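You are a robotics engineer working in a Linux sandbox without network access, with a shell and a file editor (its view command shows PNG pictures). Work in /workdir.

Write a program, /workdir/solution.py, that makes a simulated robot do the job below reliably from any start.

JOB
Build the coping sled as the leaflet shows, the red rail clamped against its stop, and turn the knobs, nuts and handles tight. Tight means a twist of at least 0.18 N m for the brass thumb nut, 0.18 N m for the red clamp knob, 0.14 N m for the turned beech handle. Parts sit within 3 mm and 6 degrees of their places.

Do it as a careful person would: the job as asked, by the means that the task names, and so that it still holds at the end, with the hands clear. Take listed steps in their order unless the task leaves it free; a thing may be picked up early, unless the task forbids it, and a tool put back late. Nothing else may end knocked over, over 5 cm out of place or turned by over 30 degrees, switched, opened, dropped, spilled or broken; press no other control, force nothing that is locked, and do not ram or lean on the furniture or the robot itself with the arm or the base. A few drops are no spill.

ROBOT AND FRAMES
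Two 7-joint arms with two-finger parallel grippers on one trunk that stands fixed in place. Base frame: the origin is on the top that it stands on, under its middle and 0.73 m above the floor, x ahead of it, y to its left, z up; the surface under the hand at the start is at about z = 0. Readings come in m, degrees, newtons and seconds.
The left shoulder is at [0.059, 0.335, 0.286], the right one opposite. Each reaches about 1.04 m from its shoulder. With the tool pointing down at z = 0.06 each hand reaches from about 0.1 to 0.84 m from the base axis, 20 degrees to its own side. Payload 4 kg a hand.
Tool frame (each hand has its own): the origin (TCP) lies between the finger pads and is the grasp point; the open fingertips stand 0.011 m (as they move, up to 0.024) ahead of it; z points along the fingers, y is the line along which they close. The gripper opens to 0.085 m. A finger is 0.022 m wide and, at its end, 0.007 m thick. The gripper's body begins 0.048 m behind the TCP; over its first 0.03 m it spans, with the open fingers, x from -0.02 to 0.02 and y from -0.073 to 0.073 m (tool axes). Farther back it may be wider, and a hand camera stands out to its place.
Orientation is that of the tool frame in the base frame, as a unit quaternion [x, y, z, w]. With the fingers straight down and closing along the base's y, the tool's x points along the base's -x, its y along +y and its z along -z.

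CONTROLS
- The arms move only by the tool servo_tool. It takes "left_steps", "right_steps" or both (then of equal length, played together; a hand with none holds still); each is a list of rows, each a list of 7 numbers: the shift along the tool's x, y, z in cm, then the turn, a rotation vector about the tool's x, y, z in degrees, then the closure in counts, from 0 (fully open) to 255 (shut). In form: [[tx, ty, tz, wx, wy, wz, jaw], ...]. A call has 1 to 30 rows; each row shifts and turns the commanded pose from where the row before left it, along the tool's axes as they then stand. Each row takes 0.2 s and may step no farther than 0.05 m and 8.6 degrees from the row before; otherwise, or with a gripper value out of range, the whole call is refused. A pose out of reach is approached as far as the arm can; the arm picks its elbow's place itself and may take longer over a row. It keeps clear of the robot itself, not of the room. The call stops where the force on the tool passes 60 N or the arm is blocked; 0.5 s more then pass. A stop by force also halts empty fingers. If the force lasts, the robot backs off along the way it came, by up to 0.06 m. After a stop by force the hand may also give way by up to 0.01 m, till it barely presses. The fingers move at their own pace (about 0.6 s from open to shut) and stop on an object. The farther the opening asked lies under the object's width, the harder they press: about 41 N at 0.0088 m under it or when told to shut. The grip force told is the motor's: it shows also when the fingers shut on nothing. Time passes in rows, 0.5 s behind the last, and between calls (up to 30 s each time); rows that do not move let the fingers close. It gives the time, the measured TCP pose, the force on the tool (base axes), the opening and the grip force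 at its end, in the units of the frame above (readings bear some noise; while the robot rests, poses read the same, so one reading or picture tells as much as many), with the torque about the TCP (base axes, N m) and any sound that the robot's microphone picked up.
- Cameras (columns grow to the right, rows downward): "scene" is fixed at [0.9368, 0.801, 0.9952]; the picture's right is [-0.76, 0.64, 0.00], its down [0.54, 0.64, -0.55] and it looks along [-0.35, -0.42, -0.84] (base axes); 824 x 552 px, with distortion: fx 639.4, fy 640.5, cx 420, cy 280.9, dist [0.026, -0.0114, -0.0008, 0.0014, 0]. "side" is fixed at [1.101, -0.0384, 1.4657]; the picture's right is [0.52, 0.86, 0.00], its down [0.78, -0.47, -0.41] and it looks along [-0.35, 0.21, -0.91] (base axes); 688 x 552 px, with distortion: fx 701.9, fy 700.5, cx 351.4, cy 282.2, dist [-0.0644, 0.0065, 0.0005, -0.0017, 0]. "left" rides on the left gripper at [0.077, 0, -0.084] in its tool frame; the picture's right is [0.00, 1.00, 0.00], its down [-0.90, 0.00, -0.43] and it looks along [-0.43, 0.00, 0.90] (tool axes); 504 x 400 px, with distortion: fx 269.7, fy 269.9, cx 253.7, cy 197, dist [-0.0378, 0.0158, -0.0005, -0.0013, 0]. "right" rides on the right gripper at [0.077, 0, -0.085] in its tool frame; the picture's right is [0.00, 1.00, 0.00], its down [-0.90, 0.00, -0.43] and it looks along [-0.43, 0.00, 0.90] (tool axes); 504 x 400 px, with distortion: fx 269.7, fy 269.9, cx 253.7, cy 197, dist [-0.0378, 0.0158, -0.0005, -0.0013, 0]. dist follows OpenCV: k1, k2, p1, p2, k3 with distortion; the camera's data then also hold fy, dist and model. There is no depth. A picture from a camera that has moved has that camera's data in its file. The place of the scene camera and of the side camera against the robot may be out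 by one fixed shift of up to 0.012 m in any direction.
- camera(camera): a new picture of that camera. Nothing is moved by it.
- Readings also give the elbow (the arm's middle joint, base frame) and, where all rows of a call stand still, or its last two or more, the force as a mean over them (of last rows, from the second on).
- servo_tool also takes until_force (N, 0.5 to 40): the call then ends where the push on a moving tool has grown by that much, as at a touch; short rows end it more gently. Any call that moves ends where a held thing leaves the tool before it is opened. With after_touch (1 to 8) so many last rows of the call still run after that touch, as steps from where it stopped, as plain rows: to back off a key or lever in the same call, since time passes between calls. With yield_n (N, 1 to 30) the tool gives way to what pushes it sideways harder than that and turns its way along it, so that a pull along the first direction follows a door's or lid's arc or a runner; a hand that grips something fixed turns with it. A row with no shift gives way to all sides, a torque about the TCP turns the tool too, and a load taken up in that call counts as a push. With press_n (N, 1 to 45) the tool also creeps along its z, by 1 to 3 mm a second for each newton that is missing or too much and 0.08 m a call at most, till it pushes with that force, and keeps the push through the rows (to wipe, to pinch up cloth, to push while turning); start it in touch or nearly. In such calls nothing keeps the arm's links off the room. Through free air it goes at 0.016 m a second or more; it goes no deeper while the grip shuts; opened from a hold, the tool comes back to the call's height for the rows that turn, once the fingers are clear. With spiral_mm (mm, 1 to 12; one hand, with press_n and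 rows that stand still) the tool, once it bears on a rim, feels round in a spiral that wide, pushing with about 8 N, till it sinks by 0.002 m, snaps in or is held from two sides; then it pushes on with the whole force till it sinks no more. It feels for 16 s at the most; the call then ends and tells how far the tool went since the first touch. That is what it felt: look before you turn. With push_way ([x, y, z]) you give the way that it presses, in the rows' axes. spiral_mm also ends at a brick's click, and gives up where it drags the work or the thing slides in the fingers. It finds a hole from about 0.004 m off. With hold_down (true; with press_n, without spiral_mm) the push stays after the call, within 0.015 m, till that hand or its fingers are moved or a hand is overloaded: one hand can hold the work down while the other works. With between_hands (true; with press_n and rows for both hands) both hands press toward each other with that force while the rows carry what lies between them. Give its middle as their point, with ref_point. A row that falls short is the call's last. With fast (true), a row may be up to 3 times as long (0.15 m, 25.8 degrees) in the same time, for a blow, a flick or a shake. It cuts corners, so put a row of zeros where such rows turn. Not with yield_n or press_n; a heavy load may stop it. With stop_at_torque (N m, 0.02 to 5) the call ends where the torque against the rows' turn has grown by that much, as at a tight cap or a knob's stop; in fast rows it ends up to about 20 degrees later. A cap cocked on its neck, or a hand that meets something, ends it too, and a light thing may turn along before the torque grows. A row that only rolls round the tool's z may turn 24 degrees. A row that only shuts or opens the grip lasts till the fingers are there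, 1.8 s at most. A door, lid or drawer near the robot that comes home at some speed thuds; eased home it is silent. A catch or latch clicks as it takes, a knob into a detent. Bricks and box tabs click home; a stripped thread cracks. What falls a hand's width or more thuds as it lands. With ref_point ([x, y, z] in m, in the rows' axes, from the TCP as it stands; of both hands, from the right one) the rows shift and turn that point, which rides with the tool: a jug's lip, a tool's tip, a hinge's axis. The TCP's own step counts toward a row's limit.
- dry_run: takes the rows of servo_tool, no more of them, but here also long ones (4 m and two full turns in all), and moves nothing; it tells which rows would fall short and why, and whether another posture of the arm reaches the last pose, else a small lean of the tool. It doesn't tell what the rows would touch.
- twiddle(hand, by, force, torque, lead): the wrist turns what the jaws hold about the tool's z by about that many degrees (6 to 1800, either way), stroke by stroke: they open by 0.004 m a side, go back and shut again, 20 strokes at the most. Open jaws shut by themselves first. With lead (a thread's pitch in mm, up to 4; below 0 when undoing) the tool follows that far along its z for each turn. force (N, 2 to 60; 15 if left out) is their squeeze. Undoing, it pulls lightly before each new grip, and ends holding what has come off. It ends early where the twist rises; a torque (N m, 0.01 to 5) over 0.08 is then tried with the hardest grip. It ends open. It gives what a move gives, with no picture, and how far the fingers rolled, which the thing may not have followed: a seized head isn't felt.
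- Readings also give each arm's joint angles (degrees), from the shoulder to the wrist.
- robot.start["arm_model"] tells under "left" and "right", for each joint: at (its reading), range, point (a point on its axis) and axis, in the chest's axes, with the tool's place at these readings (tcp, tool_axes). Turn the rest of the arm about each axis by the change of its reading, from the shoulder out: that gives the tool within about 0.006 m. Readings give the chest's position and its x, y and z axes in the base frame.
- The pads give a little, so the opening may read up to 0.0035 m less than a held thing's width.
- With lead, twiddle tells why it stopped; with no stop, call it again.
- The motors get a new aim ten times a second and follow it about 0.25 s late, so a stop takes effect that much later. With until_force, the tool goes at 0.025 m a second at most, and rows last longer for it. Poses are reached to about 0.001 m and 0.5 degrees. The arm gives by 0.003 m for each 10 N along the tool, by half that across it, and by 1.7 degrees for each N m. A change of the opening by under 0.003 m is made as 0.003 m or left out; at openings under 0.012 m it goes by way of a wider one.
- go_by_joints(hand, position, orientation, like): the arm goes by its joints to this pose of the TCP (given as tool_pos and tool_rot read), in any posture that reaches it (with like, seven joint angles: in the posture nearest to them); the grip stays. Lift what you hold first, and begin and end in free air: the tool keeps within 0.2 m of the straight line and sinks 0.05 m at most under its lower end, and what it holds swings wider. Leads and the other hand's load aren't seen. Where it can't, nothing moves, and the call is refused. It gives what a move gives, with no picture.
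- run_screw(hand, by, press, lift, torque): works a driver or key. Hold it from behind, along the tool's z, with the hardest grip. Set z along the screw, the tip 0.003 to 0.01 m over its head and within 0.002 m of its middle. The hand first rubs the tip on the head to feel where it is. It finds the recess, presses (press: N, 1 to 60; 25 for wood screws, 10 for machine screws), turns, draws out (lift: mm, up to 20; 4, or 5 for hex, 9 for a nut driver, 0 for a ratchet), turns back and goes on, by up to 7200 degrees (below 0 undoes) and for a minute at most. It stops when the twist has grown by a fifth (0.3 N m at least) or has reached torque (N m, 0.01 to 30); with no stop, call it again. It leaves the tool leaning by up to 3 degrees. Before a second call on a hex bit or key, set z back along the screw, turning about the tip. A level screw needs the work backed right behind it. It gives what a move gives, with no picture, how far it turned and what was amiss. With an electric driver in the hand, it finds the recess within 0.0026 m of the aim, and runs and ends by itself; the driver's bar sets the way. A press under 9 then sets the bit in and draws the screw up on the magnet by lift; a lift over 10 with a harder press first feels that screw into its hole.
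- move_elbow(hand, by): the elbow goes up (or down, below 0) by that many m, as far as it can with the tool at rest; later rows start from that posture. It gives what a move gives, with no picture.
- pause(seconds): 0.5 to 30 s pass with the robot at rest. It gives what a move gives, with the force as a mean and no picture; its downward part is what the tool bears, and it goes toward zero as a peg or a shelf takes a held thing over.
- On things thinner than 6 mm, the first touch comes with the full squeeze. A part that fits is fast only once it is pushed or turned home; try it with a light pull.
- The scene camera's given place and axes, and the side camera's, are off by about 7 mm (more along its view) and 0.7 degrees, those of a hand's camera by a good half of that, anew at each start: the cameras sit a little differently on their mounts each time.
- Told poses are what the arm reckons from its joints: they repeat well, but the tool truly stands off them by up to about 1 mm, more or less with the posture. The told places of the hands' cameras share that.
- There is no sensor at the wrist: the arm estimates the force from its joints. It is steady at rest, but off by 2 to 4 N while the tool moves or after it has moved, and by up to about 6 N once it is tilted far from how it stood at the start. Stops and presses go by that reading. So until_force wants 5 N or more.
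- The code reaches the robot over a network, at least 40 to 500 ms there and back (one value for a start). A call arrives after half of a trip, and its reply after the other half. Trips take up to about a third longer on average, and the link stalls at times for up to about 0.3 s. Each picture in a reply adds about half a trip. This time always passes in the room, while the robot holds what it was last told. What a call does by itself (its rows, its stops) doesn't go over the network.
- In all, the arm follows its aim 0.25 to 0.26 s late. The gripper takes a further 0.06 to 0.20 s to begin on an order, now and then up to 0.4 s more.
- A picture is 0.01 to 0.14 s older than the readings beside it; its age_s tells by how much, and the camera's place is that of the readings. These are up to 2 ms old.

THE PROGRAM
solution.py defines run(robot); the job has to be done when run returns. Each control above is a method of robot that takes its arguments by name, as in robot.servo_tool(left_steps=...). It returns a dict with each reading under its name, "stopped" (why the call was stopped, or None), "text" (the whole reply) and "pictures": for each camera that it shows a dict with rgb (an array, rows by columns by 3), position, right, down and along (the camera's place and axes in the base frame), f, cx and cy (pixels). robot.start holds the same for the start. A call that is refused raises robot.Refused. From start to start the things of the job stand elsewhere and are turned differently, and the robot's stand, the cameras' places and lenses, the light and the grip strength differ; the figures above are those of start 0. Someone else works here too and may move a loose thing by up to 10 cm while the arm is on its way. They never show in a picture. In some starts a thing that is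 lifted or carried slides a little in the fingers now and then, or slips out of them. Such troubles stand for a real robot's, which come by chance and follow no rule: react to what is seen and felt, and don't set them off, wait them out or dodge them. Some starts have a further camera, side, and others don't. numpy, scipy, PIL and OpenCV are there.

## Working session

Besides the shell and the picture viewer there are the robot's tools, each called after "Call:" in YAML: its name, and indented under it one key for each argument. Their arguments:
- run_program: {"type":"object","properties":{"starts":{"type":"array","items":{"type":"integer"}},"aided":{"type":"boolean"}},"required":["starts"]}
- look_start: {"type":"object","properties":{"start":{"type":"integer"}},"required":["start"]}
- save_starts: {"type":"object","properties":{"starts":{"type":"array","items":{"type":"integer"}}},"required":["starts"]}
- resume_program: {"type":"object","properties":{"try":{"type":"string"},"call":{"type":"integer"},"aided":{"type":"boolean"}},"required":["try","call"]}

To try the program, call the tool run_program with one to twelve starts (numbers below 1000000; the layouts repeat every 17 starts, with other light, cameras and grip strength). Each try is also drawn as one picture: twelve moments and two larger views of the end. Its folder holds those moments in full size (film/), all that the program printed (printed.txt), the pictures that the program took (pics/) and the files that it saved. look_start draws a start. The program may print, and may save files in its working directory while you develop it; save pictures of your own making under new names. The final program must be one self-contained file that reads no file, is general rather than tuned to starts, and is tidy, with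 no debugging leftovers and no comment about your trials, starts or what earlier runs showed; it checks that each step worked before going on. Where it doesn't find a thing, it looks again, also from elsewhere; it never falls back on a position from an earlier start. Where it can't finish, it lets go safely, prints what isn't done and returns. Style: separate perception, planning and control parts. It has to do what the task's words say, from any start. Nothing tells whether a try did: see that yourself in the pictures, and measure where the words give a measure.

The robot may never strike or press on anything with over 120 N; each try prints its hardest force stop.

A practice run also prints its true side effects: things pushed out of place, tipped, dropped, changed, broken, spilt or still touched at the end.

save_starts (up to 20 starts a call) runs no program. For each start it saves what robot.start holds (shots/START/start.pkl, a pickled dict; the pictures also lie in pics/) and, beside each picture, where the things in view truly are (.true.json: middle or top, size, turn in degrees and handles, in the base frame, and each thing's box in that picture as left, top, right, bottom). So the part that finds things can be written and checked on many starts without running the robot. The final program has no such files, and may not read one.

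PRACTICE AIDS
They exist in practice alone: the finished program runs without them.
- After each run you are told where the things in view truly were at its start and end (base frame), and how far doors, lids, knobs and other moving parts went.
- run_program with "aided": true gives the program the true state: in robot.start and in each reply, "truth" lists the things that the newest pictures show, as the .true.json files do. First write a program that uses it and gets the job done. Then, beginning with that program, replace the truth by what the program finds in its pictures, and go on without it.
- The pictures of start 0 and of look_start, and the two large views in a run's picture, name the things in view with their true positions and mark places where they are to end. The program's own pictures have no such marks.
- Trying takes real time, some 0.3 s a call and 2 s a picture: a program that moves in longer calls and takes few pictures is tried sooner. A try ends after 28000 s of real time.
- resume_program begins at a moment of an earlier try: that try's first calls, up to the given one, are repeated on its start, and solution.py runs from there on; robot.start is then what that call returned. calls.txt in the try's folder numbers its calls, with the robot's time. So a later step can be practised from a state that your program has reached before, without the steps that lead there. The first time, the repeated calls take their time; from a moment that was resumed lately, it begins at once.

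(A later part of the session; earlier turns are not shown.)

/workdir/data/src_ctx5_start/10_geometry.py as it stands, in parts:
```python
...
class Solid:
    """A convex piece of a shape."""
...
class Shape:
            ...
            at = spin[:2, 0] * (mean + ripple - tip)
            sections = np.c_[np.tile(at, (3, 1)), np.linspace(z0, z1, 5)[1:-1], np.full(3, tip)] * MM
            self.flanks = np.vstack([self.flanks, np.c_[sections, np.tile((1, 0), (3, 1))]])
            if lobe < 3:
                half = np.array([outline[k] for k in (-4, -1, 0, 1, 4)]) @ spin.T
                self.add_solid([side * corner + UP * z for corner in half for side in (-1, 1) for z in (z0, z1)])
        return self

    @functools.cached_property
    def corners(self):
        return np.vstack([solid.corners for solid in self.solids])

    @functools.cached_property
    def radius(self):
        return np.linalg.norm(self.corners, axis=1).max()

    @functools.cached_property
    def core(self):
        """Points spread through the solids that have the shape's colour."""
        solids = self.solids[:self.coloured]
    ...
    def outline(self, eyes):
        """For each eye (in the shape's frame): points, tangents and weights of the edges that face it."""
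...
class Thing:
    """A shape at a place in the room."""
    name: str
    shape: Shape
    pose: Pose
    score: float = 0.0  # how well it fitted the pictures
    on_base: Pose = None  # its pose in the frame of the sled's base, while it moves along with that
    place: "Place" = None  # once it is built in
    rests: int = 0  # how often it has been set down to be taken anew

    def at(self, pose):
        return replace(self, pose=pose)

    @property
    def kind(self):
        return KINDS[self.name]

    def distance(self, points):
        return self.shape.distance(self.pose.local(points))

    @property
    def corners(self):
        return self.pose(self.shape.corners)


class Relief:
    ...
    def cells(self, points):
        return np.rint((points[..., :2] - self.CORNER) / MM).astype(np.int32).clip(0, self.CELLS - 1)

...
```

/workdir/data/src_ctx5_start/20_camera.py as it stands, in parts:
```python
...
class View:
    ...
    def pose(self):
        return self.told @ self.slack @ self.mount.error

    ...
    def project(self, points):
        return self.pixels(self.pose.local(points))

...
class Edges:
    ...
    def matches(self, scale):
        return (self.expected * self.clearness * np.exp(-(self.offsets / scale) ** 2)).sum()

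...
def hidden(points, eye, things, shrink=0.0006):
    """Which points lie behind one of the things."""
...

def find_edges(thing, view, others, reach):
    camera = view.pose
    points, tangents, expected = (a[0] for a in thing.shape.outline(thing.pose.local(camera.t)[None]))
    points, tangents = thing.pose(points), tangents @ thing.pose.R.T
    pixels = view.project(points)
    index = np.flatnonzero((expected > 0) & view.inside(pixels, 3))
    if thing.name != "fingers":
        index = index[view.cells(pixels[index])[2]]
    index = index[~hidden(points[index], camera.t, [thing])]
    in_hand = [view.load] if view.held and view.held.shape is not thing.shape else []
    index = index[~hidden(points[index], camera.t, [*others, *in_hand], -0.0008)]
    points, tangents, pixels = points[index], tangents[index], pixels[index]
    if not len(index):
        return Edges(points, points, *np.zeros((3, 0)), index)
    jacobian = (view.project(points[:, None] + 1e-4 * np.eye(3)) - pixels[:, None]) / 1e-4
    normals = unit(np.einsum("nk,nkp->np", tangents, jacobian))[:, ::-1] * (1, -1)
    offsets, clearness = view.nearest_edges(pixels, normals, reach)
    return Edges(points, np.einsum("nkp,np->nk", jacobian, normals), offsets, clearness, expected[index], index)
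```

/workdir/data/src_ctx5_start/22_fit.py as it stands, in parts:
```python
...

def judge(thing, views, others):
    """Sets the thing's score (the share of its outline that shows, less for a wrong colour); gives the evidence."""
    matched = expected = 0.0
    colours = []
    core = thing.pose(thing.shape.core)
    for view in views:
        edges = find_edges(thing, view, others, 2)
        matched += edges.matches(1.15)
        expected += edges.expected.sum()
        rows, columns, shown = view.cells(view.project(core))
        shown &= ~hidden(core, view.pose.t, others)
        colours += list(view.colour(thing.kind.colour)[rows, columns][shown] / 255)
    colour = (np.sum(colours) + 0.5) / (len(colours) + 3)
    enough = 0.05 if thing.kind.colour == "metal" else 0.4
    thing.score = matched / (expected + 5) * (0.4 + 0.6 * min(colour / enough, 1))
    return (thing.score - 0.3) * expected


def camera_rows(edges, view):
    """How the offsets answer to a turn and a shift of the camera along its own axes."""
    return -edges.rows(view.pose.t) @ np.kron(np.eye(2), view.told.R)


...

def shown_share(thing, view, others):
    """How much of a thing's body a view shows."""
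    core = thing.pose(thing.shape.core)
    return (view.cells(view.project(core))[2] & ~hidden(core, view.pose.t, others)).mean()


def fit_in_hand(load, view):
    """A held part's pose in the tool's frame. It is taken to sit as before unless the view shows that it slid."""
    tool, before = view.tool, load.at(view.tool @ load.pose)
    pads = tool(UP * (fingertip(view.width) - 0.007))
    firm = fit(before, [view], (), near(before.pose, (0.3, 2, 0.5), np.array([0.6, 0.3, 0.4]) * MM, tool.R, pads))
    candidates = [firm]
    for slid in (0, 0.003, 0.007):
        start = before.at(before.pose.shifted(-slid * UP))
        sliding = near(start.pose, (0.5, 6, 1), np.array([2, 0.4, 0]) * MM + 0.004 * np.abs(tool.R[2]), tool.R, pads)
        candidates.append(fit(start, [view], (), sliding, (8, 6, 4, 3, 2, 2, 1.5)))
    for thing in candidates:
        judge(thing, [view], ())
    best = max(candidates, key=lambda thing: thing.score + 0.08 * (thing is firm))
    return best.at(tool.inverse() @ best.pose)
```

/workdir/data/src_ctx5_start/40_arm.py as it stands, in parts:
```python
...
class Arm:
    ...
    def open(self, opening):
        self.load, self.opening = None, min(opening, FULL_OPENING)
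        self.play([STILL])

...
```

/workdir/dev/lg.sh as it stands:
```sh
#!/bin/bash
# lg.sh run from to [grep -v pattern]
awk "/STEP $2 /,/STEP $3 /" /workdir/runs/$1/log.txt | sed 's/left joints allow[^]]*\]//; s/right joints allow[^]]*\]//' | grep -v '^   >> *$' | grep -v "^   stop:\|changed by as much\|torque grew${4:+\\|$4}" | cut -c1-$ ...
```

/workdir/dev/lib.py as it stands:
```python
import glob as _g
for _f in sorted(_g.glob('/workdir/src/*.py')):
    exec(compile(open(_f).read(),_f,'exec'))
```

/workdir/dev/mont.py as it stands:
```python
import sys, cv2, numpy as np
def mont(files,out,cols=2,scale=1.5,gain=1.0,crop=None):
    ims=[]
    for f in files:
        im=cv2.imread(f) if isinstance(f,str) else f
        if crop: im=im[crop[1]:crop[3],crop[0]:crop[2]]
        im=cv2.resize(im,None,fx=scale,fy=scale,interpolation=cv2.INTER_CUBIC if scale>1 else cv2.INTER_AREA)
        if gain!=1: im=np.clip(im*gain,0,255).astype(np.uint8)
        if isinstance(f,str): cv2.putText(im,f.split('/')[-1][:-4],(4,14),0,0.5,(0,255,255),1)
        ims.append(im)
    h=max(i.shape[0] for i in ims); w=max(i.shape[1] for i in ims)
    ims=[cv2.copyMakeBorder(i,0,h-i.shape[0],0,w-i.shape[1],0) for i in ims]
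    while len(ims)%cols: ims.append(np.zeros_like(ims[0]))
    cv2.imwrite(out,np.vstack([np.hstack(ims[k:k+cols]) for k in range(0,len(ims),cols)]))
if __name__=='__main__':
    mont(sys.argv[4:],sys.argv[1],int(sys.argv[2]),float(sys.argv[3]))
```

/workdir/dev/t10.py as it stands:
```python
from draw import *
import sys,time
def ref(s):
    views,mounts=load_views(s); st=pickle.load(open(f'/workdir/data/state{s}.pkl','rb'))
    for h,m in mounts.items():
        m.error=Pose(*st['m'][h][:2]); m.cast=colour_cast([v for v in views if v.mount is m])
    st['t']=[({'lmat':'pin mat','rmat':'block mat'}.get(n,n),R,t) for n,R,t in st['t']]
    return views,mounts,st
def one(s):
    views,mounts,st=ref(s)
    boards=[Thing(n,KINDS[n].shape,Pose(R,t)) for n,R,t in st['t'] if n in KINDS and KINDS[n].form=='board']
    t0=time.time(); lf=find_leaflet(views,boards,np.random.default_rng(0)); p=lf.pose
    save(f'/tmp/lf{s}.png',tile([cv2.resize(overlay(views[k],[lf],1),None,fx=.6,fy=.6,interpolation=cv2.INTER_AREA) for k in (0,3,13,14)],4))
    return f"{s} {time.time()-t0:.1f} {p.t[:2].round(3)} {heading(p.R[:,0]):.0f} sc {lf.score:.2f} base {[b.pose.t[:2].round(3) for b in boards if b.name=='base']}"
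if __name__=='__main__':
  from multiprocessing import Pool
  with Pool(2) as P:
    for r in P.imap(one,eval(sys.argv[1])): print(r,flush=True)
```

```bash
cd /workdir && for r in 016_start1 016_start4; do echo == $r; grep -v "fly\|aim\|   w[0-9]\|gripped\|stroke\|>>\|screw from\|seen True" runs/$r/log.txt | cut -c1-170; done
```

```text
== 016_start1
learnt; missing {}
STEP 0 fence clock 52.2 real 141 cpu 36
  t=52 move fence [ 0.556 -0.035  0.014] tilt 0 sc 0.82 left c0.7 tilts 0/0 w40 gaps 8/4 drop 0 -> place
   in: above -0.7 (depth -1.0 travel 43.4) side [-0.4 -0. ] F [ 1.5 -1.7  3. ]
STEP 1 fence clock 121.0 real 230 cpu 39
  t=121 move fence [ 0.685 -0.09   0.014] tilt 0 sc 0.82 right c1.5 tilts 15/15 w40 gaps 8/4 drop 0 -> place
   in: above 1.2 (depth -1.0 travel 43.4) side [-0.1  0.4] F [1.9 0.8 3.1]
STEP 2 backer clock 162.9 real 297 cpu 41
  t=163 move backer [ 0.661 -0.169  0.019] tilt 0 sc 0.89 right c0.3 tilts 15/15 w36 gaps 8/4 drop 0 -> place
   in: above 0.3 (depth -1.0 travel 0) side [-0.1 -0. ] F [1.7 1.2 2. ]
STEP 3 rail clock 200.0 real 359 cpu 43
  t=200 move rail [ 0.478 -0.157  0.019] tilt 0 sc 0.86 left c1.1 tilts 0/0 w36 gaps 8/4 drop 0 -> place
   in: above 0.6 (depth -1.0 travel 12) side [0.2 0.4] F [ 1.5 -1.3  2.6]
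STEP 4 peg clock 245.8 real 437 cpu 46
  t=246 move peg [ 0.481 -0.056  0.03 ] tilt 0 sc 0.68 left c0.2 tilts 0/0 w15 gaps 8/4 drop 2 -> place
   in: above 1.9 (depth 1.7 travel 30.2) side [-0.3 -0.1] F [0.5 0.4 0.5]
STEP 5 peg clock 279.8 real 494 cpu 48
  t=280 move peg [ 0.385 -0.11   0.012] tilt 65 sc 0.55 right c2.1 tilts 20/45 w15 gaps 8/4 drop 9 -> place
   in: above 9.1 (depth 9.2 travel 30.2) side [0.3 0.2] F [ 1.7 -2.5  2.1]
STEP 6 collar clock 324.8 real 575 cpu 49
  t=325 move collar [0.502 0.549 0.013] tilt 0 sc 0.74 left c0.7 tilts 0/0 w20 gaps 8/4 drop 0 -> place
   in: above 0.6 (depth -1.0 travel 31.4) side [0.1 0.1] F [-0.3 -0.1  1.4]
STEP 7 collar clock 369.2 real 666 cpu 53
  t=369 move collar [0.71  0.565 0.01 ] tilt 45 sc 0.67 left c3.0 tilts 11/45 w20 gaps 8/4 drop 0 -> place
   in: above -0.4 (depth -1.0 travel 31.4) side [-0.1  0. ] F [ 0.4 -3.   1.5]
STEP 8 bar clock 410.7 real 742 cpu 54
  t=411 move bar [0.464 0.386 0.014] tilt 0 sc 0.86 left c0.6 tilts 0/0 w26 gaps 8/4 drop 0 -> place
   in: above -0.2 (depth -1.0 travel 21.4) side [-0.5  0.7] F [-0.3 -0.3 -0.5]
STEP 9 knob clock 448.3 real 808 cpu 56
  t=448 move knob [0.584 0.577 0.022] tilt 0 sc 0.71 left c0.1 tilts 0/0 w37 gaps 8/4 drop 0 -> place
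   in: above 7.3 (depth 6.9 travel 9.4) side [-0.5 -0.2] F [ 1.  -2.2  0.3]
   twists [0.65] idle 0.08 [-3.2 -1.   7.9]
   tight after 2192 deg, above 0.7
STEP 10 knob clock 586.1 real 1196 cpu 58
  t=586 move knob [0.664 0.576 0.022] tilt 0 sc 0.72 left c0.1 tilts 0/0 w37 gaps 8/4 drop 0 -> place
   in: above 8.1 (depth 6.9 travel 9.4) side [ 0.4 -0. ] F [ 0.2 -0.2  0.2]
   twists [0.26 0.24 0.33 0.4 ] idle 0.07 [-1.6 -1.1 10.3]
   tight after 2177 deg, above 0.9
STEP 11 pillar clock 722.4 real 1582 cpu 59
  t=722 move pillar [0.551 0.394 0.028] tilt 0 sc 0.71 left c0.1 tilts 0/0 w18 gaps 8/4 drop 0 -> place
   in: above -0.1 (depth -1.0 travel 61.4) side [ 0.1 -0.2] F [ 0.7 -0.4  2.8]
STEP 12 pillar clock 757.2 real 1655 cpu 60
  t=757 move pillar [0.594 0.396 0.028] tilt 0 sc 0.71 left c0.1 tilts 0/0 w18 gaps 8/4 drop 0 -> place
   in: above -0.1 (depth -1.0 travel 61.4) side [ 0.3 -0.3] F [0.5 0.3 2.2]
STEP 13 visor clock 791.6 real 1721 cpu 61
  t=792 move visor [ 0.541 -0.236  0.023] tilt 0 sc 0.82 right c0.3 tilts 0/0 w48 gaps 8/4 drop 0 -> place
   in: above 0.4 (depth -1.0 travel 21.4) side [-0.3 -0.2] F [-1.9  0.   2. ]
STEP 14 washer clock 826.7 real 1792 cpu 64
  t=827 move washer [0.669 0.45  0.019] tilt 0 sc 0.79 left c0.2 tilts 0/0 w20 gaps 8/4 drop 3 -> place
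   in: above 2.6 (depth 3.0 travel 13.4) side [-0.5  0. ] F [ 1.1 -0.7  0.1]
STEP 15 washer clock 864.5 real 1859 cpu 66
  t=864 move washer [0.609 0.45  0.019] tilt 0 sc 0.79 left c0.3 tilts 0/0 w20 gaps 8/4 drop 4 -> place
   in: above 2.5 (depth 3.5 travel 13.4) side [-0.4  0.2] F [0.8 0.1 0.7]
STEP 16 nut clock 898.1 real 1921 cpu 68
  t=898 move nut [0.577 0.502 0.016] tilt 0 sc 0.83 left c0.1 tilts 0/0 w26 gaps 8/4 drop 0 -> place
   in: above 5.5 (depth 5.9 travel 8.4) side [-0.   0.1] F [ 0.7 -1.5 -1.1]
   twists [0.23 0.1  0.11 0.19 0.15 0.07 0.18 0.33 0.29] idle 0.09 [ 1.  -0.6  3.4]
   tight after 2181 deg, above -3.9
STEP 17 nut clock 1042.9 real 2427 cpu 70
  t=1043 move nut [0.714 0.477 0.009] tilt 16 sc 0.78 left c2.6 tilts 1/15 w26 gaps 8/4 drop 0 -> rest 0 [0.56  0.395 0.017]
  t=1075 move nut [0.56  0.395 0.016] tilt 0 sc 0.71 left c0.1 tilts 0/0 w26 gaps 8/4 drop 0 -> place
   in: above 5.9 (depth 5.9 travel 8.4) side [-0.2  0. ] F [-0.7 -1.8 -1.5]
   NOT TIGHT twists [0.11 0.03 0.13 0.09 0.28 0.3  0.14 0.24 0.2  0.07 0.03 0.03] idle 0.08 [-0.3  1.   0.7]
   twists [0.18 0.16 0.14 0.1  0.22 0.32 0.37] idle 0.06 [ 1.  -0.4  3. ]
   tight after 2251 deg, above -6.0
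STEP 18 handle clock 1236.9 real 3129 cpu 72
  t=1237 move handle [0.448 0.466 0.025] tilt 89 sc 0.70 left c4.1 tilts 44/45 w32 gaps 8/4 drop 0 -> rest 0 [0.56  0.395 0.046]
   MISHAP the handle or the base isn't where it was
   looked round [0.448 0.466 0.025] missing {}
  t=1253 move handle [0.454 0.464 0.025] tilt 88 sc 0.74 left c4.0 tilts 43/45 w32 gaps 8/4 drop 0 -> rest 0 [0.56  0.395 0.046]
  t=1290 move handle [0.56  0.396 0.046] tilt 0 sc 0.45 left c0.1 tilts 0/0 w32 gaps 8/4 drop 0 -> place
   in: above 8.8 (depth 8.9 travel 11.4) side [ 0.6 -0.1] F [ 0.3 -0.1 -0.7]
   twists [0.2  0.2  0.18 0.1  0.29 0.31 0.28] idle 0.09 [-1.6 -0.2  3.9]
   tight after 1154 deg, above 1.2
STEP 19 handle clock 1392.5 real 3518 cpu 78
  t=1392 move handle [0.529 0.593 0.025] tilt 88 sc 0.82 left c4.7 tilts 31/60 w32 gaps 8/4 drop 0 -> rest 0 [0.528 0.659 0.038]
  t=1426 move handle [0.528 0.659 0.038] tilt 0 sc 0.63 left c0.1 tilts 0/0 w32 gaps 8/4 drop 0 -> place
   in: above 8.8 (depth 8.9 travel 11.4) side [0.3 0.5] F [ 1.8 -0.9  0.2]
   twists [0.3  0.27 0.16 0.23 0.25] idle 0.07 [-2.1 -1.2  6.6]
   tight after 1102 deg, above 3.2
   final fence kept [ 0.7 -0.5  0.2] seen (np.float64(0.67), array([ 0.6, -2. ,  5. ]))
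   final fence kept [ 0.7 -0.2  0.1] seen (np.float64(0.75), array([ 1. , -0.1,  0.6]))
   final backer kept [ 0.9 -0.4  0.1] seen None
   final rail kept [0.4 0.4 0.4] seen None
   final peg kept [ 0.1 -0.1  0.4] seen (np.float64(0.72), array([ 1.3, -0.4,  3.6]))
   final peg kept [ 0.1 -0.1  0.1] seen None
   final collar kept [0.6 0.1 0. ] seen None
   final collar kept [0.4 0.1 0. ] seen None
   final bar kept [ 0.9 -0.5  0.3] seen (np.float64(0.73), array([ 0.9, -0.6,  0.6]))
   final knob kept [0.3 0.4 0.7] seen (np.float64(0.73), array([ 0.3, -0.1,  1. ]))
   final knob kept [ 0.2 -0.1  1.1] seen (np.float64(0.72), array([ 0.4, -0.2,  1.7]))
   final pillar kept [0.1 0.  0.2] seen None
   final pillar kept [ 0.5 -0.   0.2] seen None
   final visor kept [0.6 0.9 0.2] seen (np.float64(0.82), array([1.3, 0.1, 0.3]))
   final washer kept [0.4 0.4 0.1] seen None
   final washer kept [ 0.4 -0.1  0.1] seen None
   final nut kept [0.8 0.6 0.3] seen (np.float64(0.8), array([0.5, 0.1, 0.7]))
   final nut kept [0.7 0.4 0.2] seen (np.float64(0.76), array([ 0.6, -0.4,  0.9]))
   final handle kept [0.5 0.1 0.1] seen (np.float64(0.6), array([ 0.4, -0. ,  0.5]))
   final handle kept [0.9 0.7 0.3] seen (np.float64(0.62), array([0.5, 0. , 0.5]))
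== 016_start4
learnt; missing {}
STEP 0 fence clock 47.3 real 140 cpu 40
  t=47 move fence [ 0.541 -0.05   0.014] tilt 0 sc 0.84 left c0.7 tilts 0/0 w40 gaps 8/4 drop 0 -> place
   in: above -0.6 (depth -1.0 travel 43.4) side [-0.  -0.2] F [ 0.8 -0.1 -0.8]
STEP 1 fence clock 107.8 real 210 cpu 44
  t=108 move fence [ 0.692 -0.084  0.014] tilt 0 sc 0.81 right c1.2 tilts 15/15 w40 gaps 8/4 drop 0 -> place
   in: above -0.4 (depth -1.0 travel 43.4) side [-0.   0.1] F [-3.5  0.9  0.7]
STEP 2 backer clock 142.5 real 269 cpu 45
  t=142 move backer [ 0.655 -0.158  0.019] tilt 0 sc 0.90 right c1.0 tilts 0/0 w36 gaps 5/4 drop 0 -> place
   in: above -0.2 (depth -1.0 travel 0) side [-0.1 -0.5] F [-1.8 -0.3  0.9]
STEP 3 rail clock 173.4 real 324 cpu 47
  t=173 move rail [ 0.48  -0.138  0.019] tilt 0 sc 0.84 left c1.1 tilts 0/0 w36 gaps 8/4 drop 0 -> place
   in: above 0.3 (depth -1.0 travel 12) side [ 0.2 -0.2] F [2.1 0.4 0.7]
STEP 4 peg clock 213.2 real 389 cpu 50
  t=213 move peg [ 0.478 -0.062  0.03 ] tilt 0 sc 0.75 left c0.2 tilts 0/0 w15 gaps 8/4 drop 1 -> place
   in: above 1.1 (depth 1.1 travel 30.2) side [-0.6 -0.2] F [ 0.7  0.2 -0.9]
STEP 5 peg clock 243.5 real 446 cpu 52
  t=244 move peg [0.682 0.003 0.03 ] tilt 0 sc 0.71 right c0.5 tilts 15/15 w15 gaps 8/4 drop 3 -> place
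   in: above 2.9 (depth 2.8 travel 30.2) side [ 0.3 -0.4] F [-2.9  0.9 -1.1]
STEP 6 collar clock 278.0 real 506 cpu 53
  t=278 move collar [0.575 0.423 0.013] tilt 0 sc 0.76 left c0.6 tilts 0/0 w20 gaps 8/4 drop 0 -> place
   in: above -0.4 (depth -1.0 travel 31.4) side [0.2 0.6] F [1.  0.  0.6]
STEP 7 collar clock 313.9 real 575 cpu 57
  t=314 move collar [0.548 0.519 0.013] tilt 0 sc 0.68 left c0.8 tilts 0/0 w20 gaps 8/4 drop 1 -> place
   in: above 0.6 (depth 1.0 travel 31.4) side [-0.1 -0.1] F [ 1.3  0.2 -1.2]
STEP 8 bar clock 347.7 real 647 cpu 59
  t=348 move bar [0.464 0.411 0.014] tilt 0 sc 0.84 left c0.6 tilts 0/0 w26 gaps 8/4 drop 0 -> place
   in: above -0.7 (depth -1.0 travel 21.4) side [-0.2 -0.1] F [ 1.5  0.7 -0.7]
STEP 9 knob clock 378.6 real 709 cpu 61
  t=379 move knob [0.6   0.612 0.022] tilt 0 sc 0.75 left c0.1 tilts 0/0 w37 gaps 8/4 drop 0 -> place
   in: above 7.6 (depth 6.9 travel 9.4) side [-0.6  0.4] F [ 0.1  2.  -0.3]
   twists [0.06 0.3  0.37 0.48] idle 0.13 [-1.1  1.5  7.9]
   tight after 2174 deg, above 2.1
STEP 10 knob clock 506.1 real 1066 cpu 63
  t=506 move knob [0.665 0.61  0.022] tilt 0 sc 0.67 left c0.2 tilts 0/0 w37 gaps 8/4 drop 0 -> place
   in: above 6.7 (depth 6.9 travel 9.4) side [-0.  -0.1] F [-1.   2.5 -0.9]
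   twists [0.44 0.34 0.28] idle 0.2 [-1.8 -0.7  8.9]
   tight after 2185 deg, above 1.1
STEP 11 pillar clock 629.8 real 1406 cpu 64
  t=630 move pillar [0.417 0.559 0.028] tilt 0 sc 0.61 left c0.1 tilts 0/0 w18 gaps 8/4 drop 0 -> place
   in: above -0.3 (depth -1.0 travel 61.4) side [ 0.2 -0.3] F [-1.3  1.8  1.3]
STEP 12 pillar clock 660.5 real 1474 cpu 65
  t=660 move pillar [0.416 0.509 0.028] tilt 0 sc 0.64 left c0.1 tilts 0/0 w18 gaps 8/4 drop 0 -> place
   in: above 0.4 (depth -1.0 travel 61.4) side [-0.1 -0. ] F [1.4 0.6 1.9]
STEP 13 visor clock 691.4 real 1539 cpu 66
  t=691 move visor [ 0.545 -0.216  0.022] tilt 0 sc 0.75 right c0.3 tilts 0/0 w48 gaps 8/4 drop 0 -> place
   looked round [0.491 0.174 0.   ] missing {}
  t=744 move visor [ 0.545 -0.215  0.022] tilt 0 sc 0.71 right c0.3 tilts 0/0 w48 gaps 8/4 drop 0 -> place
   in: above 0.1 (depth -1.0 travel 21.4) side [0.3 0.6] F [-3.3 -2.4  0.6]
STEP 14 washer clock 773.2 real 1712 cpu 71
  t=773 move washer [0.677 0.48  0.019] tilt 0 sc 0.84 left c0.2 tilts 0/0 w20 gaps 8/4 drop 2 -> place
   in: above 1.8 (depth 2.0 travel 13.4) side [-0.   0.1] F [ 2.   0.5 -0.3]
STEP 15 washer clock 806.0 real 1778 cpu 72
  t=806 move washer [0.617 0.483 0.019] tilt 0 sc 0.83 left c0.2 tilts 0/0 w20 gaps 8/4 drop 3 -> place
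   in: above 2.6 (depth 2.6 travel 13.4) side [ 0.2 -0.3] F [ 0.3 -0.1 -1. ]
STEP 16 nut clock 834.5 real 1835 cpu 74
  t=834 move nut [0.621 0.543 0.016] tilt 0 sc 0.80 left c0.1 tilts 0/0 w26 gaps 8/4 drop 0 -> place
   in: above 5.5 (depth 5.9 travel 8.4) side [-0.3 -0.7] F [ 0.5 -1.6 -4.2]
   twists [0.28 0.45 0.59] idle 0.13 [1.  1.5 6.6]
   tight after 2195 deg, above -0.8
STEP 17 nut clock 963.3 real 2261 cpu 75
  t=963 move nut [0.697 0.539 0.016] tilt 0 sc 0.78 left c0.3 tilts 0/0 w26 gaps 8/4 drop 0 -> place
   in: above 5.8 (depth 5.9 travel 8.4) side [-0.  -0.7] F [0.4 0.8 0.6]
   twists [0.06 0.06 0.14 0.22 0.27 0.31 0.39] idle 0.14 [0.  0.6 8.9]
   tight after 2151 deg, above -1.3
STEP 18 handle clock 1089.5 real 2722 cpu 76
  t=1090 move handle [0.514 0.612 0.025] tilt 89 sc 0.77 left c3.5 tilts 44/45 w32 gaps 8/4 drop 0 -> rest 0 [0.556 0.714 0.038]
   MISHAP the handle or the base isn't where it was
   looked round [0.514 0.612 0.025] missing {}
  t=1110 move handle [0.508 0.61  0.025] tilt 87 sc 0.80 left c3.5 tilts 42/45 w32 gaps 8/4 drop 0 -> rest 0 [0.548 0.714 0.038]
  t=1142 move handle [0.548 0.714 0.038] tilt 0 sc 0.45 left c0.1 tilts 0/0 w32 gaps 8/4 drop 0 -> place
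   in: above 9.0 (depth 8.9 travel 11.4) side [0.4 0.3] F [ 2.4  0.8 -1. ]
   twists [0.02 0.19 0.19 0.24 0.24 0.39 0.41] idle 0.11 [-1.8  1.1  7.1]
   tight after 1100 deg, above 6.2
   looked round [0.546 0.063 0.051] missing {}
STEP 19 handle clock 1249.3 real 3186 cpu 83
  t=1249 move handle [0.498 0.532 0.025] tilt 87 sc 0.82 left c4.0 tilts 27/60 w32 gaps 8/4 drop 0 -> rest 0 [0.516 0.554 0.046]
  t=1284 move handle [0.516 0.554 0.046] tilt 0 sc 0.68 left c0.1 tilts 0/0 w32 gaps 8/4 drop 0 -> place
   in: above 8.9 (depth 8.9 travel 11.4) side [-0.   0.2] F [ 1.6 -2.4  0.4]
   twists [0.24 0.52] idle 0.11 [-0.3 -3.2  7.1]
   tight after 1079 deg, above 7.1
   looked round [0.535 0.295 0.051] missing {}
   final fence kept [ 0.7 -0.6  0.2] seen (np.float64(0.78), array([ 0.4, -0.1,  1.6]))
   final fence kept [ 0.5 -0.5  0.2] seen (np.float64(0.71), array([ 0.4, -0.6,  2.2]))
   final backer kept [ 0.9 -0.7  0.5] seen None
   final rail kept [0.7 0.  0.4] seen None
   final peg kept [ 0.5 -0.2  0.1] seen (np.float64(0.67), array([ 0.5, -0.4,  2. ]))
   final peg kept [ 0.5 -0.   0.3] seen None
   final collar kept [ 0.9 -0.2  0.1] seen None
   final collar kept [ 0.4 -0.1  0. ] seen None
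   final bar kept [ 0.1 -0.7  0.1] seen None
   final knob kept [0.7 0.5 1.1] seen (np.float64(0.7), array([ 0.1, -0.1,  0.8]))
   final knob kept [0.4 0.1 1. ] seen (np.float64(0.72), array([ 0. , -0.1,  0.9]))
   final pillar kept [ 0.2 -0.1  0.2] seen None
   final pillar kept [ 0.6 -0.2  0.2] seen None
   final visor kept [0.5 0.  0.1] seen (np.float64(0.75), array([ 0.7, -0.1,  0.4]))
   final washer kept [0.1 0.4 0. ] seen None
   final washer kept [ 0.4 -0.   0.1] seen None
   final nut kept [0.1 1.  0.3] seen (np.float64(0.7), array([ 0.5, -0.3,  0.4]))
   final nut kept [0.6 0.6 0.3] seen (np.float64(0.72), array([ 0.4, -0.2,  0.9]))
   final handle kept [ 0.  -0.6  0. ] seen (np.float64(0.61), array([0.3, 0. , 0.1]))
   final handle kept [ 0.  -0.6  0. ] seen (np.float64(0.61), array([0.2, 0.2, 0.2]))
```

```bash
cd /workdir && ls runs/016_start2/pics | head -5; ls runs/016_start2/pics | wc -l; python3 dev/mont.py pics/m.png 2 0.7 runs/016_start2/v064_*.jpg runs/016_start3/v073_*.jpg runs/016_start4/v062_*.jpg runs/016_start4/v063_*.jpg
```

```text
000_left.json
000_left.png
000_right.json
000_right.png
000_scene.json
408
```

View /workdir/pics/m.png

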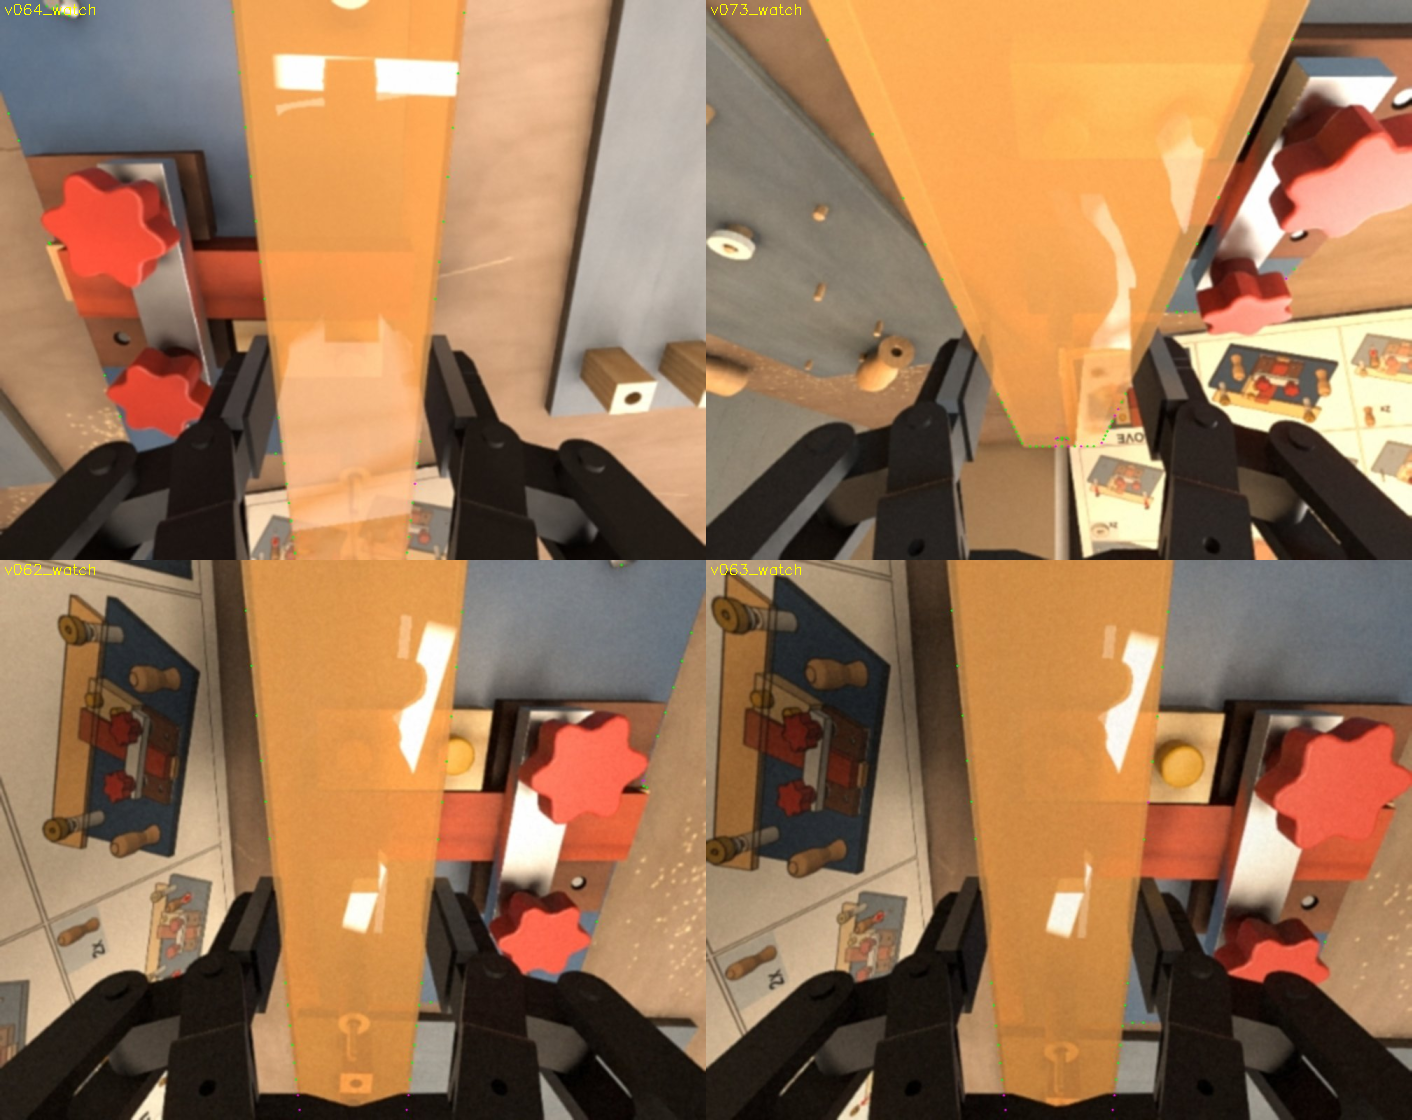

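```bash
cd /workdir && W=200 dev/lg.sh 016_start4 19 20 "fly\|aim\|   w[0-9]\|final" | tail -16;  W=200 dev/lg.sh 016_start1 17 18 "fly\|aim\|   w[0-9]" | tail -22; grep -n "slipped" -A6 runs/016_start3/log.txt | cut -c1-170 | tail -30; tail -3 runs/016_start3/calls.txt; cat runs/016_start3/pics/$(ls runs/016_start3/pics | grep json | tail -1) | head -c 700
```

```text
   gripped w 31.6/32.0 F 44.6 off [-0.  -0.4  0.1]
   >> left hand out of reach, approached as far as the arm can: row 1
  t=1284 move handle [0.516 0.554 0.046] tilt 0 sc 0.68 left c0.1 tilts 0/0 w32 gaps 8/4 drop 0 -> place
   gripped w 31.6/32.0 F 43.3 off [-0.5  0.3  0.8]
   in: above 8.9 (depth 8.9 travel 11.4) side [-0.   0.2] F [ 1.6 -2.4  0.4]
   screw from j7 -7.3 above 8.9
   stroke t=1312.0 total 120 above 3.5 side [-0.2  0.9] F [ 0.2 -1.4 -3.3] Tz 0.14 j7 59.8 w 0.0316 elbow z 0.47 stop False
   stroke t=1322.1 total 360 above 7.9 side [0.5 2.1] F [-0.2  3.9  8.9] Tz -0.05 j7 68.0 w 0.0312 elbow z 0.54 stop False
   stroke t=1331.3 total 600 above 7.0 side [0.3 1.8] F [-1.8  3.  10.7] Tz 0.16 j7 70.3 w 0.0307 elbow z 0.55 stop False
   stroke t=1340.3 total 840 above 6.2 side [0.2 1.8] F [-1.4  3.1  7. ] Tz 0.19 j7 69.9 w 0.0312 elbow z 0.55 stop False
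   stroke t=1349.8 total 1079 above 5.6 side [-0.   1.7] F [ 1.6 -0.5 -0.4] Tz 0.1 j7 68.0 w 0.0312 elbow z 0.54 stop True
   twists [0.24 0.52] idle 0.11 [-0.3 -3.2  7.1]
   tight after 1079 deg, above 7.1
   >> left hand out of reach, approached as far as the arm can: row 1
   left handle seen True 0.57 caught True misses [0.6 0.7 0.2]
   looked round [0.535 0.295 0.051] missing {}
  t=1075 move nut [0.56  0.395 0.016] tilt 0 sc 0.71 left c0.1 tilts 0/0 w26 gaps 8/4 drop 0 -> place
   gripped w 26.3/26.2 F 21.4 off [0.4 0.4 0.3]
   in: above 5.9 (depth 5.9 travel 8.4) side [-0.2  0. ] F [-0.7 -1.8 -1.5]
   screw from j7 -3.8 above 5.9
   stroke t=1106.0 total 119 above 5.3 side [1.4 0.9] F [-0.2  1.8  9. ] Tz 0.14 j7 54.3 w 0.026 elbow z 0.53 stop False
   stroke t=1115.4 total 360 above 3.7 side [ 0.7 -0.1] F [-0.8 -0.7  8.5] Tz 0.01 j7 61.8 w 0.026 elbow z 0.57 stop False
   stroke t=1125.2 total 600 above 2.6 side [ 0.8 -0.1] F [-2.4 -0.5  7.2] Tz 0.16 j7 59.0 w 0.026 elbow z 0.56 stop False
   stroke t=1134.2 total 840 above 2.1 side [-0.2 -0.4] F [-2.4  0.7  7.7] Tz 0.13 j7 58.6 w 0.026 elbow z 0.56 stop False
   stroke t=1145.2 total 1080 above 1.1 side [0.4 0.3] F [-1.5  0.6  7.4] Tz 0.09 j7 61.0 w 0.026 elbow z 0.57 stop False
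   stroke t=1156.0 total 1320 above 0.9 side [0.5 0.3] F [-1.7 -1.1  6.9] Tz 0.1 j7 61.0 w 0.026 elbow z 0.57 stop False
   stroke t=1166.2 total 1560 above -0.1 side [0.3 0.4] F [-0.7  0.4  7. ] Tz 0.19 j7 59.1 w 0.026 elbow z 0.56 stop False
   stroke t=1175.5 total 1800 above -1.3 side [0.5 0.5] F [-0.1  0.7  5.2] Tz 0.12 j7 60.3 w 0.026 elbow z 0.56 stop False
   stroke t=1185.6 total 2040 above -1.7 side [0.7 0.8] F [-0.3  1.4  7.3] Tz 0.16 j7 60.0 w 0.026 elbow z 0.57 stop False
   stroke t=1195.2 total 2192 above -3.0 side [-0.5  1.1] F [ 0.4 -0.9 -0.7] Tz 0.07 j7 10.6 w 0.0269 elbow z 0.65 stop True
   NOT TIGHT twists [0.11 0.03 0.13 0.09 0.28 0.3  0.14 0.24 0.2  0.07 0.03 0.03] idle 0.08 [-0.3  1.   0.7]
   stroke t=1212.7 total 2240 above -5.5 side [-0.2  0.9] F [-0.3  1.   0.7] Tz 0.11 j7 -53.5 w 0.0263 elbow z 0.59 stop False
   stroke t=1216.4 total 2251 above -5.3 side [-1.   0.9] F [-1.  -0.7 -0.4] Tz 0.13 j7 -47.2 w 0.0263 elbow z 0.61 stop True
   twists [0.18 0.16 0.14 0.1  0.22 0.32 0.37] idle 0.06 [ 1.  -0.4  3. ]
   tight after 2251 deg, above -6.0
   >> left hand out of reach, approached as far as the arm can: row 1
   left nut seen True 0.70 caught False misses [0.7 0.4 0.2]
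STEP 18 handle clock 1236.9 real 3129 cpu 72
346:   MISHAP the visor slipped out
347-   fly left rows 25 z 0.240 miss 1.6 0.2 j [72. -1. 74.  6.]
348-   fly right rows 14 z 0.240 miss 1.5 0.1 j [77. 12. 65. 62.]
349-   fly right rows 12 z 0.170 miss 0.9 0.2 j [ 79.  -3.  64. -12.]
350-   fly right rows 12 z 0.171 miss 1.1 0.4 j [ 84. -18.  63. -85.]
351-   looked round [ 0.571 -0.193  0.139] missing {}
352-  t=1302 move visor [ 0.571 -0.153  0.012] tilt 0 sc 0.80 right c2.8 tilts 0/0 w48 gaps 8/4 drop 0 -> rest 0 [0.545 0.025 0.004]
--
470:   MISHAP the visor slipped out
471-   fly left rows 17 z 0.170 miss 0.5 0.1 j [ 82. -17.  64. -84.]
472-   fly left rows 12 z 0.170 miss 0.6 0.3 j [ 78.  -1.  64. -10.]
473-   fly left rows 12 z 0.170 miss 0.5 0.2 j [77. 14. 65. 64.]
474-   looked round [0.583 0.224 0.126] missing {'visor': 1}
475-   NO PLAN
476-   fly left rows 16 z 0.240 miss 2.6 0.4 j [72. -7. 75. 10.]
944 2008.9 s camera
945 2015.8 s servo_tool
946 2017.2 s servo_tool
{"position": [0.6929, 0.2037, 0.2935], "right": [-0.001, -1.0, 0.002], "down": [-0.8996, 0.0017, 0.4368], "along": [-0.4368, -0.0013, -0.8996], "f": 269.7, "cx": 253.7, "cy": 197.0, "fy": 269.9, "dist": [-0.0378, 0.0158, -0.0005, -0.0013, 0], "model": "radial", "age_s": 0.03}
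```

```bash
cd /workdir && ls runs/016_start3/pics | grep png | tail -90 | tr '\n' ' '; ls runs/016_start3/ | grep "^v" | tail -75 | tr '\n' ' '; cat dev/t9.py | head -60; cat dev/draw.py | head -50
```

```text
770_left.png 772_left.png 774_left.png 776_left.png 779_left.png 781_left.png 789_left.png 791_left.png 800_left.png 802_left.png 804_left.png 806_left.png 808_left.png 810_left.png 817_left.png 819_left.png 829_left.png 831_left.png 833_left.png 835_left.png 837_left.png 839_left.png 846_left.png 848_left.png 857_left.png 859_left.png 861_left.png 863_left.png 866_left.png 869_left.png 871_left.png 874_right.png 876_right.png 878_right.png 880_right.png 882_right.png 884_right.png 887_left.png 889_left.png 891_left.png 893_left.png 895_left.png 897_left.png 899_left.png 901_left.png 903_left.png 906_right.png 908_right.png 911_right.png 913_right.png 915_right.png 917_right.png 920_left.png 922_left.png 924_left.png 926_left.png 928_left.png 930_left.png 932_left.png 934_left.png 936_left.png 939_right.png 941_right.png 943_right.png 945_right.png 947_right.png 949_right.png 952_left.png 954_left.png 956_left.png 958_left.png 960_left.png 963_left.png 965_left.png 967_left.png 969_left.png 972_right.png 974_right.png 976_right.png 978_right.png 980_right.png 982_right.png 985_left.png 987_left.png 989_left.png 991_left.png 993_left.png 995_left.png 997_left.png 999_left.png v168_round.jpg v169_watch.jpg v170_watch.jpg v171_watch.jpg v172_watch.jpg v173_watch.jpg v174_round.jpg v175_round.jpg v176_round.jpg v177_round.jpg v178_round.jpg v179_round.jpg v180_survey.jpg v181_survey.jpg v182_survey.jpg v183_survey.jpg v184_survey.jpg v185_survey.jpg v186_survey.jpg v187_survey.jpg v188_survey.jpg v189_survey.jpg v190_survey.jpg v191_survey.jpg v192_survey.jpg v193_survey.jpg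 v194_survey.jpg v195_survey.jpg v196_survey.jpg v197_survey.jpg v198_survey.jpg v199_survey.jpg v200_survey.jpg v201_survey.jpg v202_survey.jpg v203_survey.jpg v204_survey.jpg v205_survey.jpg v206_survey.jpg v207_survey.jpg v208_survey.jpg v209_survey.jpg v210_survey.jpg v211_survey.jpg v212_survey.jpg v213_survey.jpg v214_survey.jpg v215_survey.jpg v216_survey.jpg v217_survey.jpg v218_survey.jpg v219_survey.jpg v220_survey.jpg v221_survey.jpg v222_survey.jpg v223_survey.jpg v224_survey.jpg v225_survey.jpg v226_survey.jpg v227_survey.jpg v228_survey.jpg v229_survey.jpg v230_survey.jpg v231_survey.jpg v232_survey.jpg v233_survey.jpg v234_survey.jpg v235_survey.jpg v236_survey.jpg v237_survey.jpg v238_survey.jpg v239_survey.jpg v240_final.jpg v241_final.jpg v242_final.jpg from t10 import *
ims=[]
for s,n in ((10,'peg'),(1,'peg'),(14,'peg'),(9,'nut'),(9,'collar'),(12,'collar')):
    sc,views,mounts=load_scene(s,True)
    for f in sc.named(n):
        if f.pose.tilt>10:
            print(s,n,f.pose.t.round(3),f.pose.axis.round(2),round(f.score,2))
            vs=best_views(views,f,4)
            ims+=[patch(v,[f],f.pose.t,50,2,others=sc.things) for v in (vs+vs)[:3]]
save('/tmp/a.png',tile(ims,6))
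from lib import *
import pickle, json, glob
NAME={'sled base':'base','amber visor':'visor','red trial rail':'rail','pine backer block':'backer','clamp bar':'bar','walnut fence block':'fence','yellow locking peg':'peg','black collar':'collar','visor pillar':'pillar','nylon washer':'washer','brass thumb nut':'nut'}
def overlay(view,things,scale=2,others=None,gain=1.0,label=False):
    im=cv2.resize(np.clip(view.smooth*gain,0,255).astype(np.uint8),None,fx=scale,fy=scale,interpolation=cv2.INTER_CUBIC)
    for t in things:
        e=find_edges(t,view,[o for o in (things if others is None else others) if o is not t],2)
        uv=(view.project(e.points)+0.5)*scale-0.5
        good=e.clearness*np.exp(-e.offsets**2/2)
        for (u,v),g in zip(uv,good): cv2.circle(im,(int(round(u*8)),int(round(v*8))),8 if scale>1 else 5,(0,255,0) if g>0.4 else (255,0,255),-1,cv2.LINE_AA,3)
        if label and len(uv): cv2.putText(im,f'{t.name[:4]}{t.score:.2f}',(int(uv[:,0].min()),int(uv[:,1].min())-3),0,0.4,(255,255,0),1)
    return im
def patch(view,things,centre,half=40,scale=3,gain=1.0,others=None):
    im=overlay(view,things,scale,others=others,gain=gain); u,v=(view.project(centre)*scale).astype(int); h=half*scale
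    im=cv2.copyMakeBorder(im,h,h,h,h,0); u=int(np.clip(u,0,504*scale)); v=int(np.clip(v,0,400*scale))
    return im[v:v+2*h,u:u+2*h]
def tile(ims,cols):
    ims=list(ims); h=max(i.shape[0] for i in ims); w=max(i.shape[1] for i in ims)
    ims=[cv2.copyMakeBorder(i,0,h-i.shape[0],0,w-i.shape[1],0) for i in ims]
    while len(ims)%cols: ims.append(np.zeros_like(ims[0]))
    return np.vstack([np.hstack(ims[k:k+cols]) for k in range(0,len(ims),cols)])
def save(f,rgb): cv2.imwrite(f,np.ascontiguousarray(rgb[...,::-1]))
def truth(s):
    seen={}
    for f in glob.glob(f'/workdir/shots/{s%17}/pics/*.true.json'):
        for t in json.load(open(f))['things']: seen[(t['name'],tuple(t['centre']))]=t
    return list(seen.values())
def tool_of(h,r): return Pose(Rotation.from_quat(r[h+'_tool_rot']).as_matrix(),r[h+'_tool_pos'])
def load_views(s):
    S=pickle.load(open(f'/workdir/data/survey{s}.pkl','rb')); mounts={}; views=[]
    for h,p,r in S:
        if h not in mounts: mounts[h]=Mount(tool_of(h,r).inverse()@camera_pose(p))
        views.append(View(p,mounts[h],r[h+'_width']))
    return views[2:],mounts
def store_scene(s,sc,views,mounts):
    pickle.dump(dict(m={h:(m.error.R,m.error.t,m.cast) for h,m in mounts.items()},v=[(v.slack.R,v.slack.t) for v in views],t=[(t.name,t.pose.R,t.pose.t,t.score) for t in sc.things]),open(f'/workdir/data/scene{s}.pkl','wb'))
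def load_scene(s,with_views=False):
    st=pickle.load(open(f'/workdir/data/scene{s}.pkl','rb')); sc=Scene(); sc.things=[Thing(n,KINDS[n].shape,Pose(R,t),q) for n,R,t,q in st['t']]
    if not with_views: return sc
    views,mounts=load_views(s)
    for h,m in mounts.items(): m.error=Pose(*st['m'][h][:2]); m.cast=st['m'][h][2]
    for v,p in zip(views,st['v']): v.slack=Pose(*p)
    return sc,views,mounts
def against_truth(s,things):
    msg=''
    for t in truth(s):
        n=NAME[t['name']]; c=np.array(t['centre'])*[1,1,n!='base']
        d=min([(np.linalg.norm(k.pose.t-c),k.pose.tilt) for k in things if k.name==n]+[(9,0)])
        f=(lambda a:min(a,180-a)) if KINDS[n].either_way_up else (lambda a:a)
        if d[0]>0.0028 or abs(f(d[1])-f(t['tilt']))>4: msg+=f" [{n} off {d[0]*1000:.0f} tilt {d[1]:.0f}/{t['tilt']}]"
```

```bash
cd /workdir && python3 - <<'EOF'
import re
def sub(f,a,b,n=1):
    s=open(f).read(); assert s.count(a)>=1,(f,a); assert n!=1 or s.count(a)==1,(f,a,s.count(a)); open(f,'w').write(s.replace(a,b))
G='src/10_geometry.py'
sub(G,'''    @functools.cached_property
    def corners(self):
        return np.vstack([solid.corners for solid in self.solids])
''','''    def include(self, other, pose):
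        """Adds another shape that stands upright at a pose."""
        directions = (other.creases[:, 3:12].reshape(-1, 3) @ pose.R.T).reshape(-1, 9)
        self.creases = np.vstack([self.creases, np.c_[pose(other.creases[:, :3]), directions, other.creases[:, 12:]]])
        self.flanks = np.vstack([self.flanks, np.c_[pose(other.flanks[:, :3]), other.flanks[:, 3:]]])
        self.solids += [Solid(pose(solid.corners)) for solid in other.solids]

    @functools.cached_property
    def corners(self):
        return np.vstack([solid.corners for solid in self.solids])
''')
C='src/20_camera.py'
sub(C,'''def find_edges(thing, view, others, reach):
''','''def in_the_way(thing, view, others):
    """What may hide a thing in a view: the other things and the part in the hand."""
    return [*others, view.load] if view.held and view.held.shape is not thing.shape else others


def find_edges(thing, view, others, reach):
''')
sub(C,'''    in_hand = [view.load] if view.held and view.held.shape is not thing.shape else []
    index = index[~hidden(points[index], camera.t, [*others, *in_hand], -0.0008)]
''','''    index = index[~hidden(points[index], camera.t, in_the_way(thing, view, others), -0.0008)]
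''')
F='src/22_fit.py'
s=open(F).read()
a=s.index('def judge('); b=s.index('def camera_rows')
s=s[:a]+'''def shown_core(thing, view, others):
    """Rows and columns of those points of a thing's body that a view shows."""
    core = thing.pose(thing.shape.core)
    rows, columns, shown = view.cells(view.project(core))
    shown &= ~hidden(core, view.pose.t, in_the_way(thing, view, others))
    return rows[shown], columns[shown]


def shown_share(thing, view, others):
    return len(shown_core(thing, view, others)[0]) / len(thing.shape.core)


def judge(thing, views, others):
    """Sets the thing's score: the share of its outline that shows, less for a part of the wrong colour.
    Gives the evidence for it, which grows with the length of that outline."""
    edges = [find_edges(thing, view, others, 2) for view in views]
    thing.exposed = sum(each.expected.sum() for each in edges)
    thing.score = sum(each.matches(1.15) for each in edges) / (thing.exposed + 5)
    if thing.kind.form != "board":
        colours = np.concatenate([view.colour(thing.kind.colour)[shown_core(thing, view, others)] for view in views])
        colour = (colours.sum() / 255 + 0.5) / (len(colours) + 3)
        thing.score *= 0.4 + 0.6 * min(colour / (0.05 if thing.kind.colour == "metal" else 0.4), 1)
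    return (thing.score - 0.3) * thing.exposed


'''+s[b:]
a=s.index('def shown_share(thing, view, others):\n    """How much'); b=s.index('def fit_in_hand')
s=s[:a]+s[b:]
open(F,'w').write(s)
sub(G,'''    score: float = 0.0  # how well it fitted the pictures
''','''    score: float = 0.0  # how well it fitted the pictures
    exposed: float = 0.0  # how many points of its outline those should have shown
''')
EOF
grep -n "Thing(" src/*.py dev/debug.py dev/draw.py
```

```text
src/20_camera.py:61:        return Thing("fingers", finger_shape(self.width), self.tool)
src/24_search.py:88:    guess = Thing(name, kind.shape, Pose(t=spot))
src/24_search.py:157:        close = best_views(views, Thing(name, kind.shape, Pose(t=spot)), 4)
src/26_scene.py:4:BEYOND = Thing("the rest of the bench", Shape().add_block((100, 850), (-600, -380), (0, 60))
src/26_scene.py:79:        behind = Thing("leaflet", KINDS["leaflet"].shape, Pose(t=(BENCH_AREA[0][0] + 0.05, 0.15, 0)))
src/26_scene.py:168:            guess = Thing(place.name, kind.shape, seat.turned(UP, yaw).shifted(height * MM * UP))
dev/debug.py:57:        t=Thing(n,KINDS[n].shape,_U(p),sc,_U(ob),_ALL[pl[0]] if pl else None,rests); job.scene.things.append(t)
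dev/draw.py:38:    st=pickle.load(open(f'/workdir/data/scene{s}.pkl','rb')); sc=Scene(); sc.things=[Thing(n,KINDS[n].shape,Pose(R,t),q) for n,R,t,q in st['t']]
```

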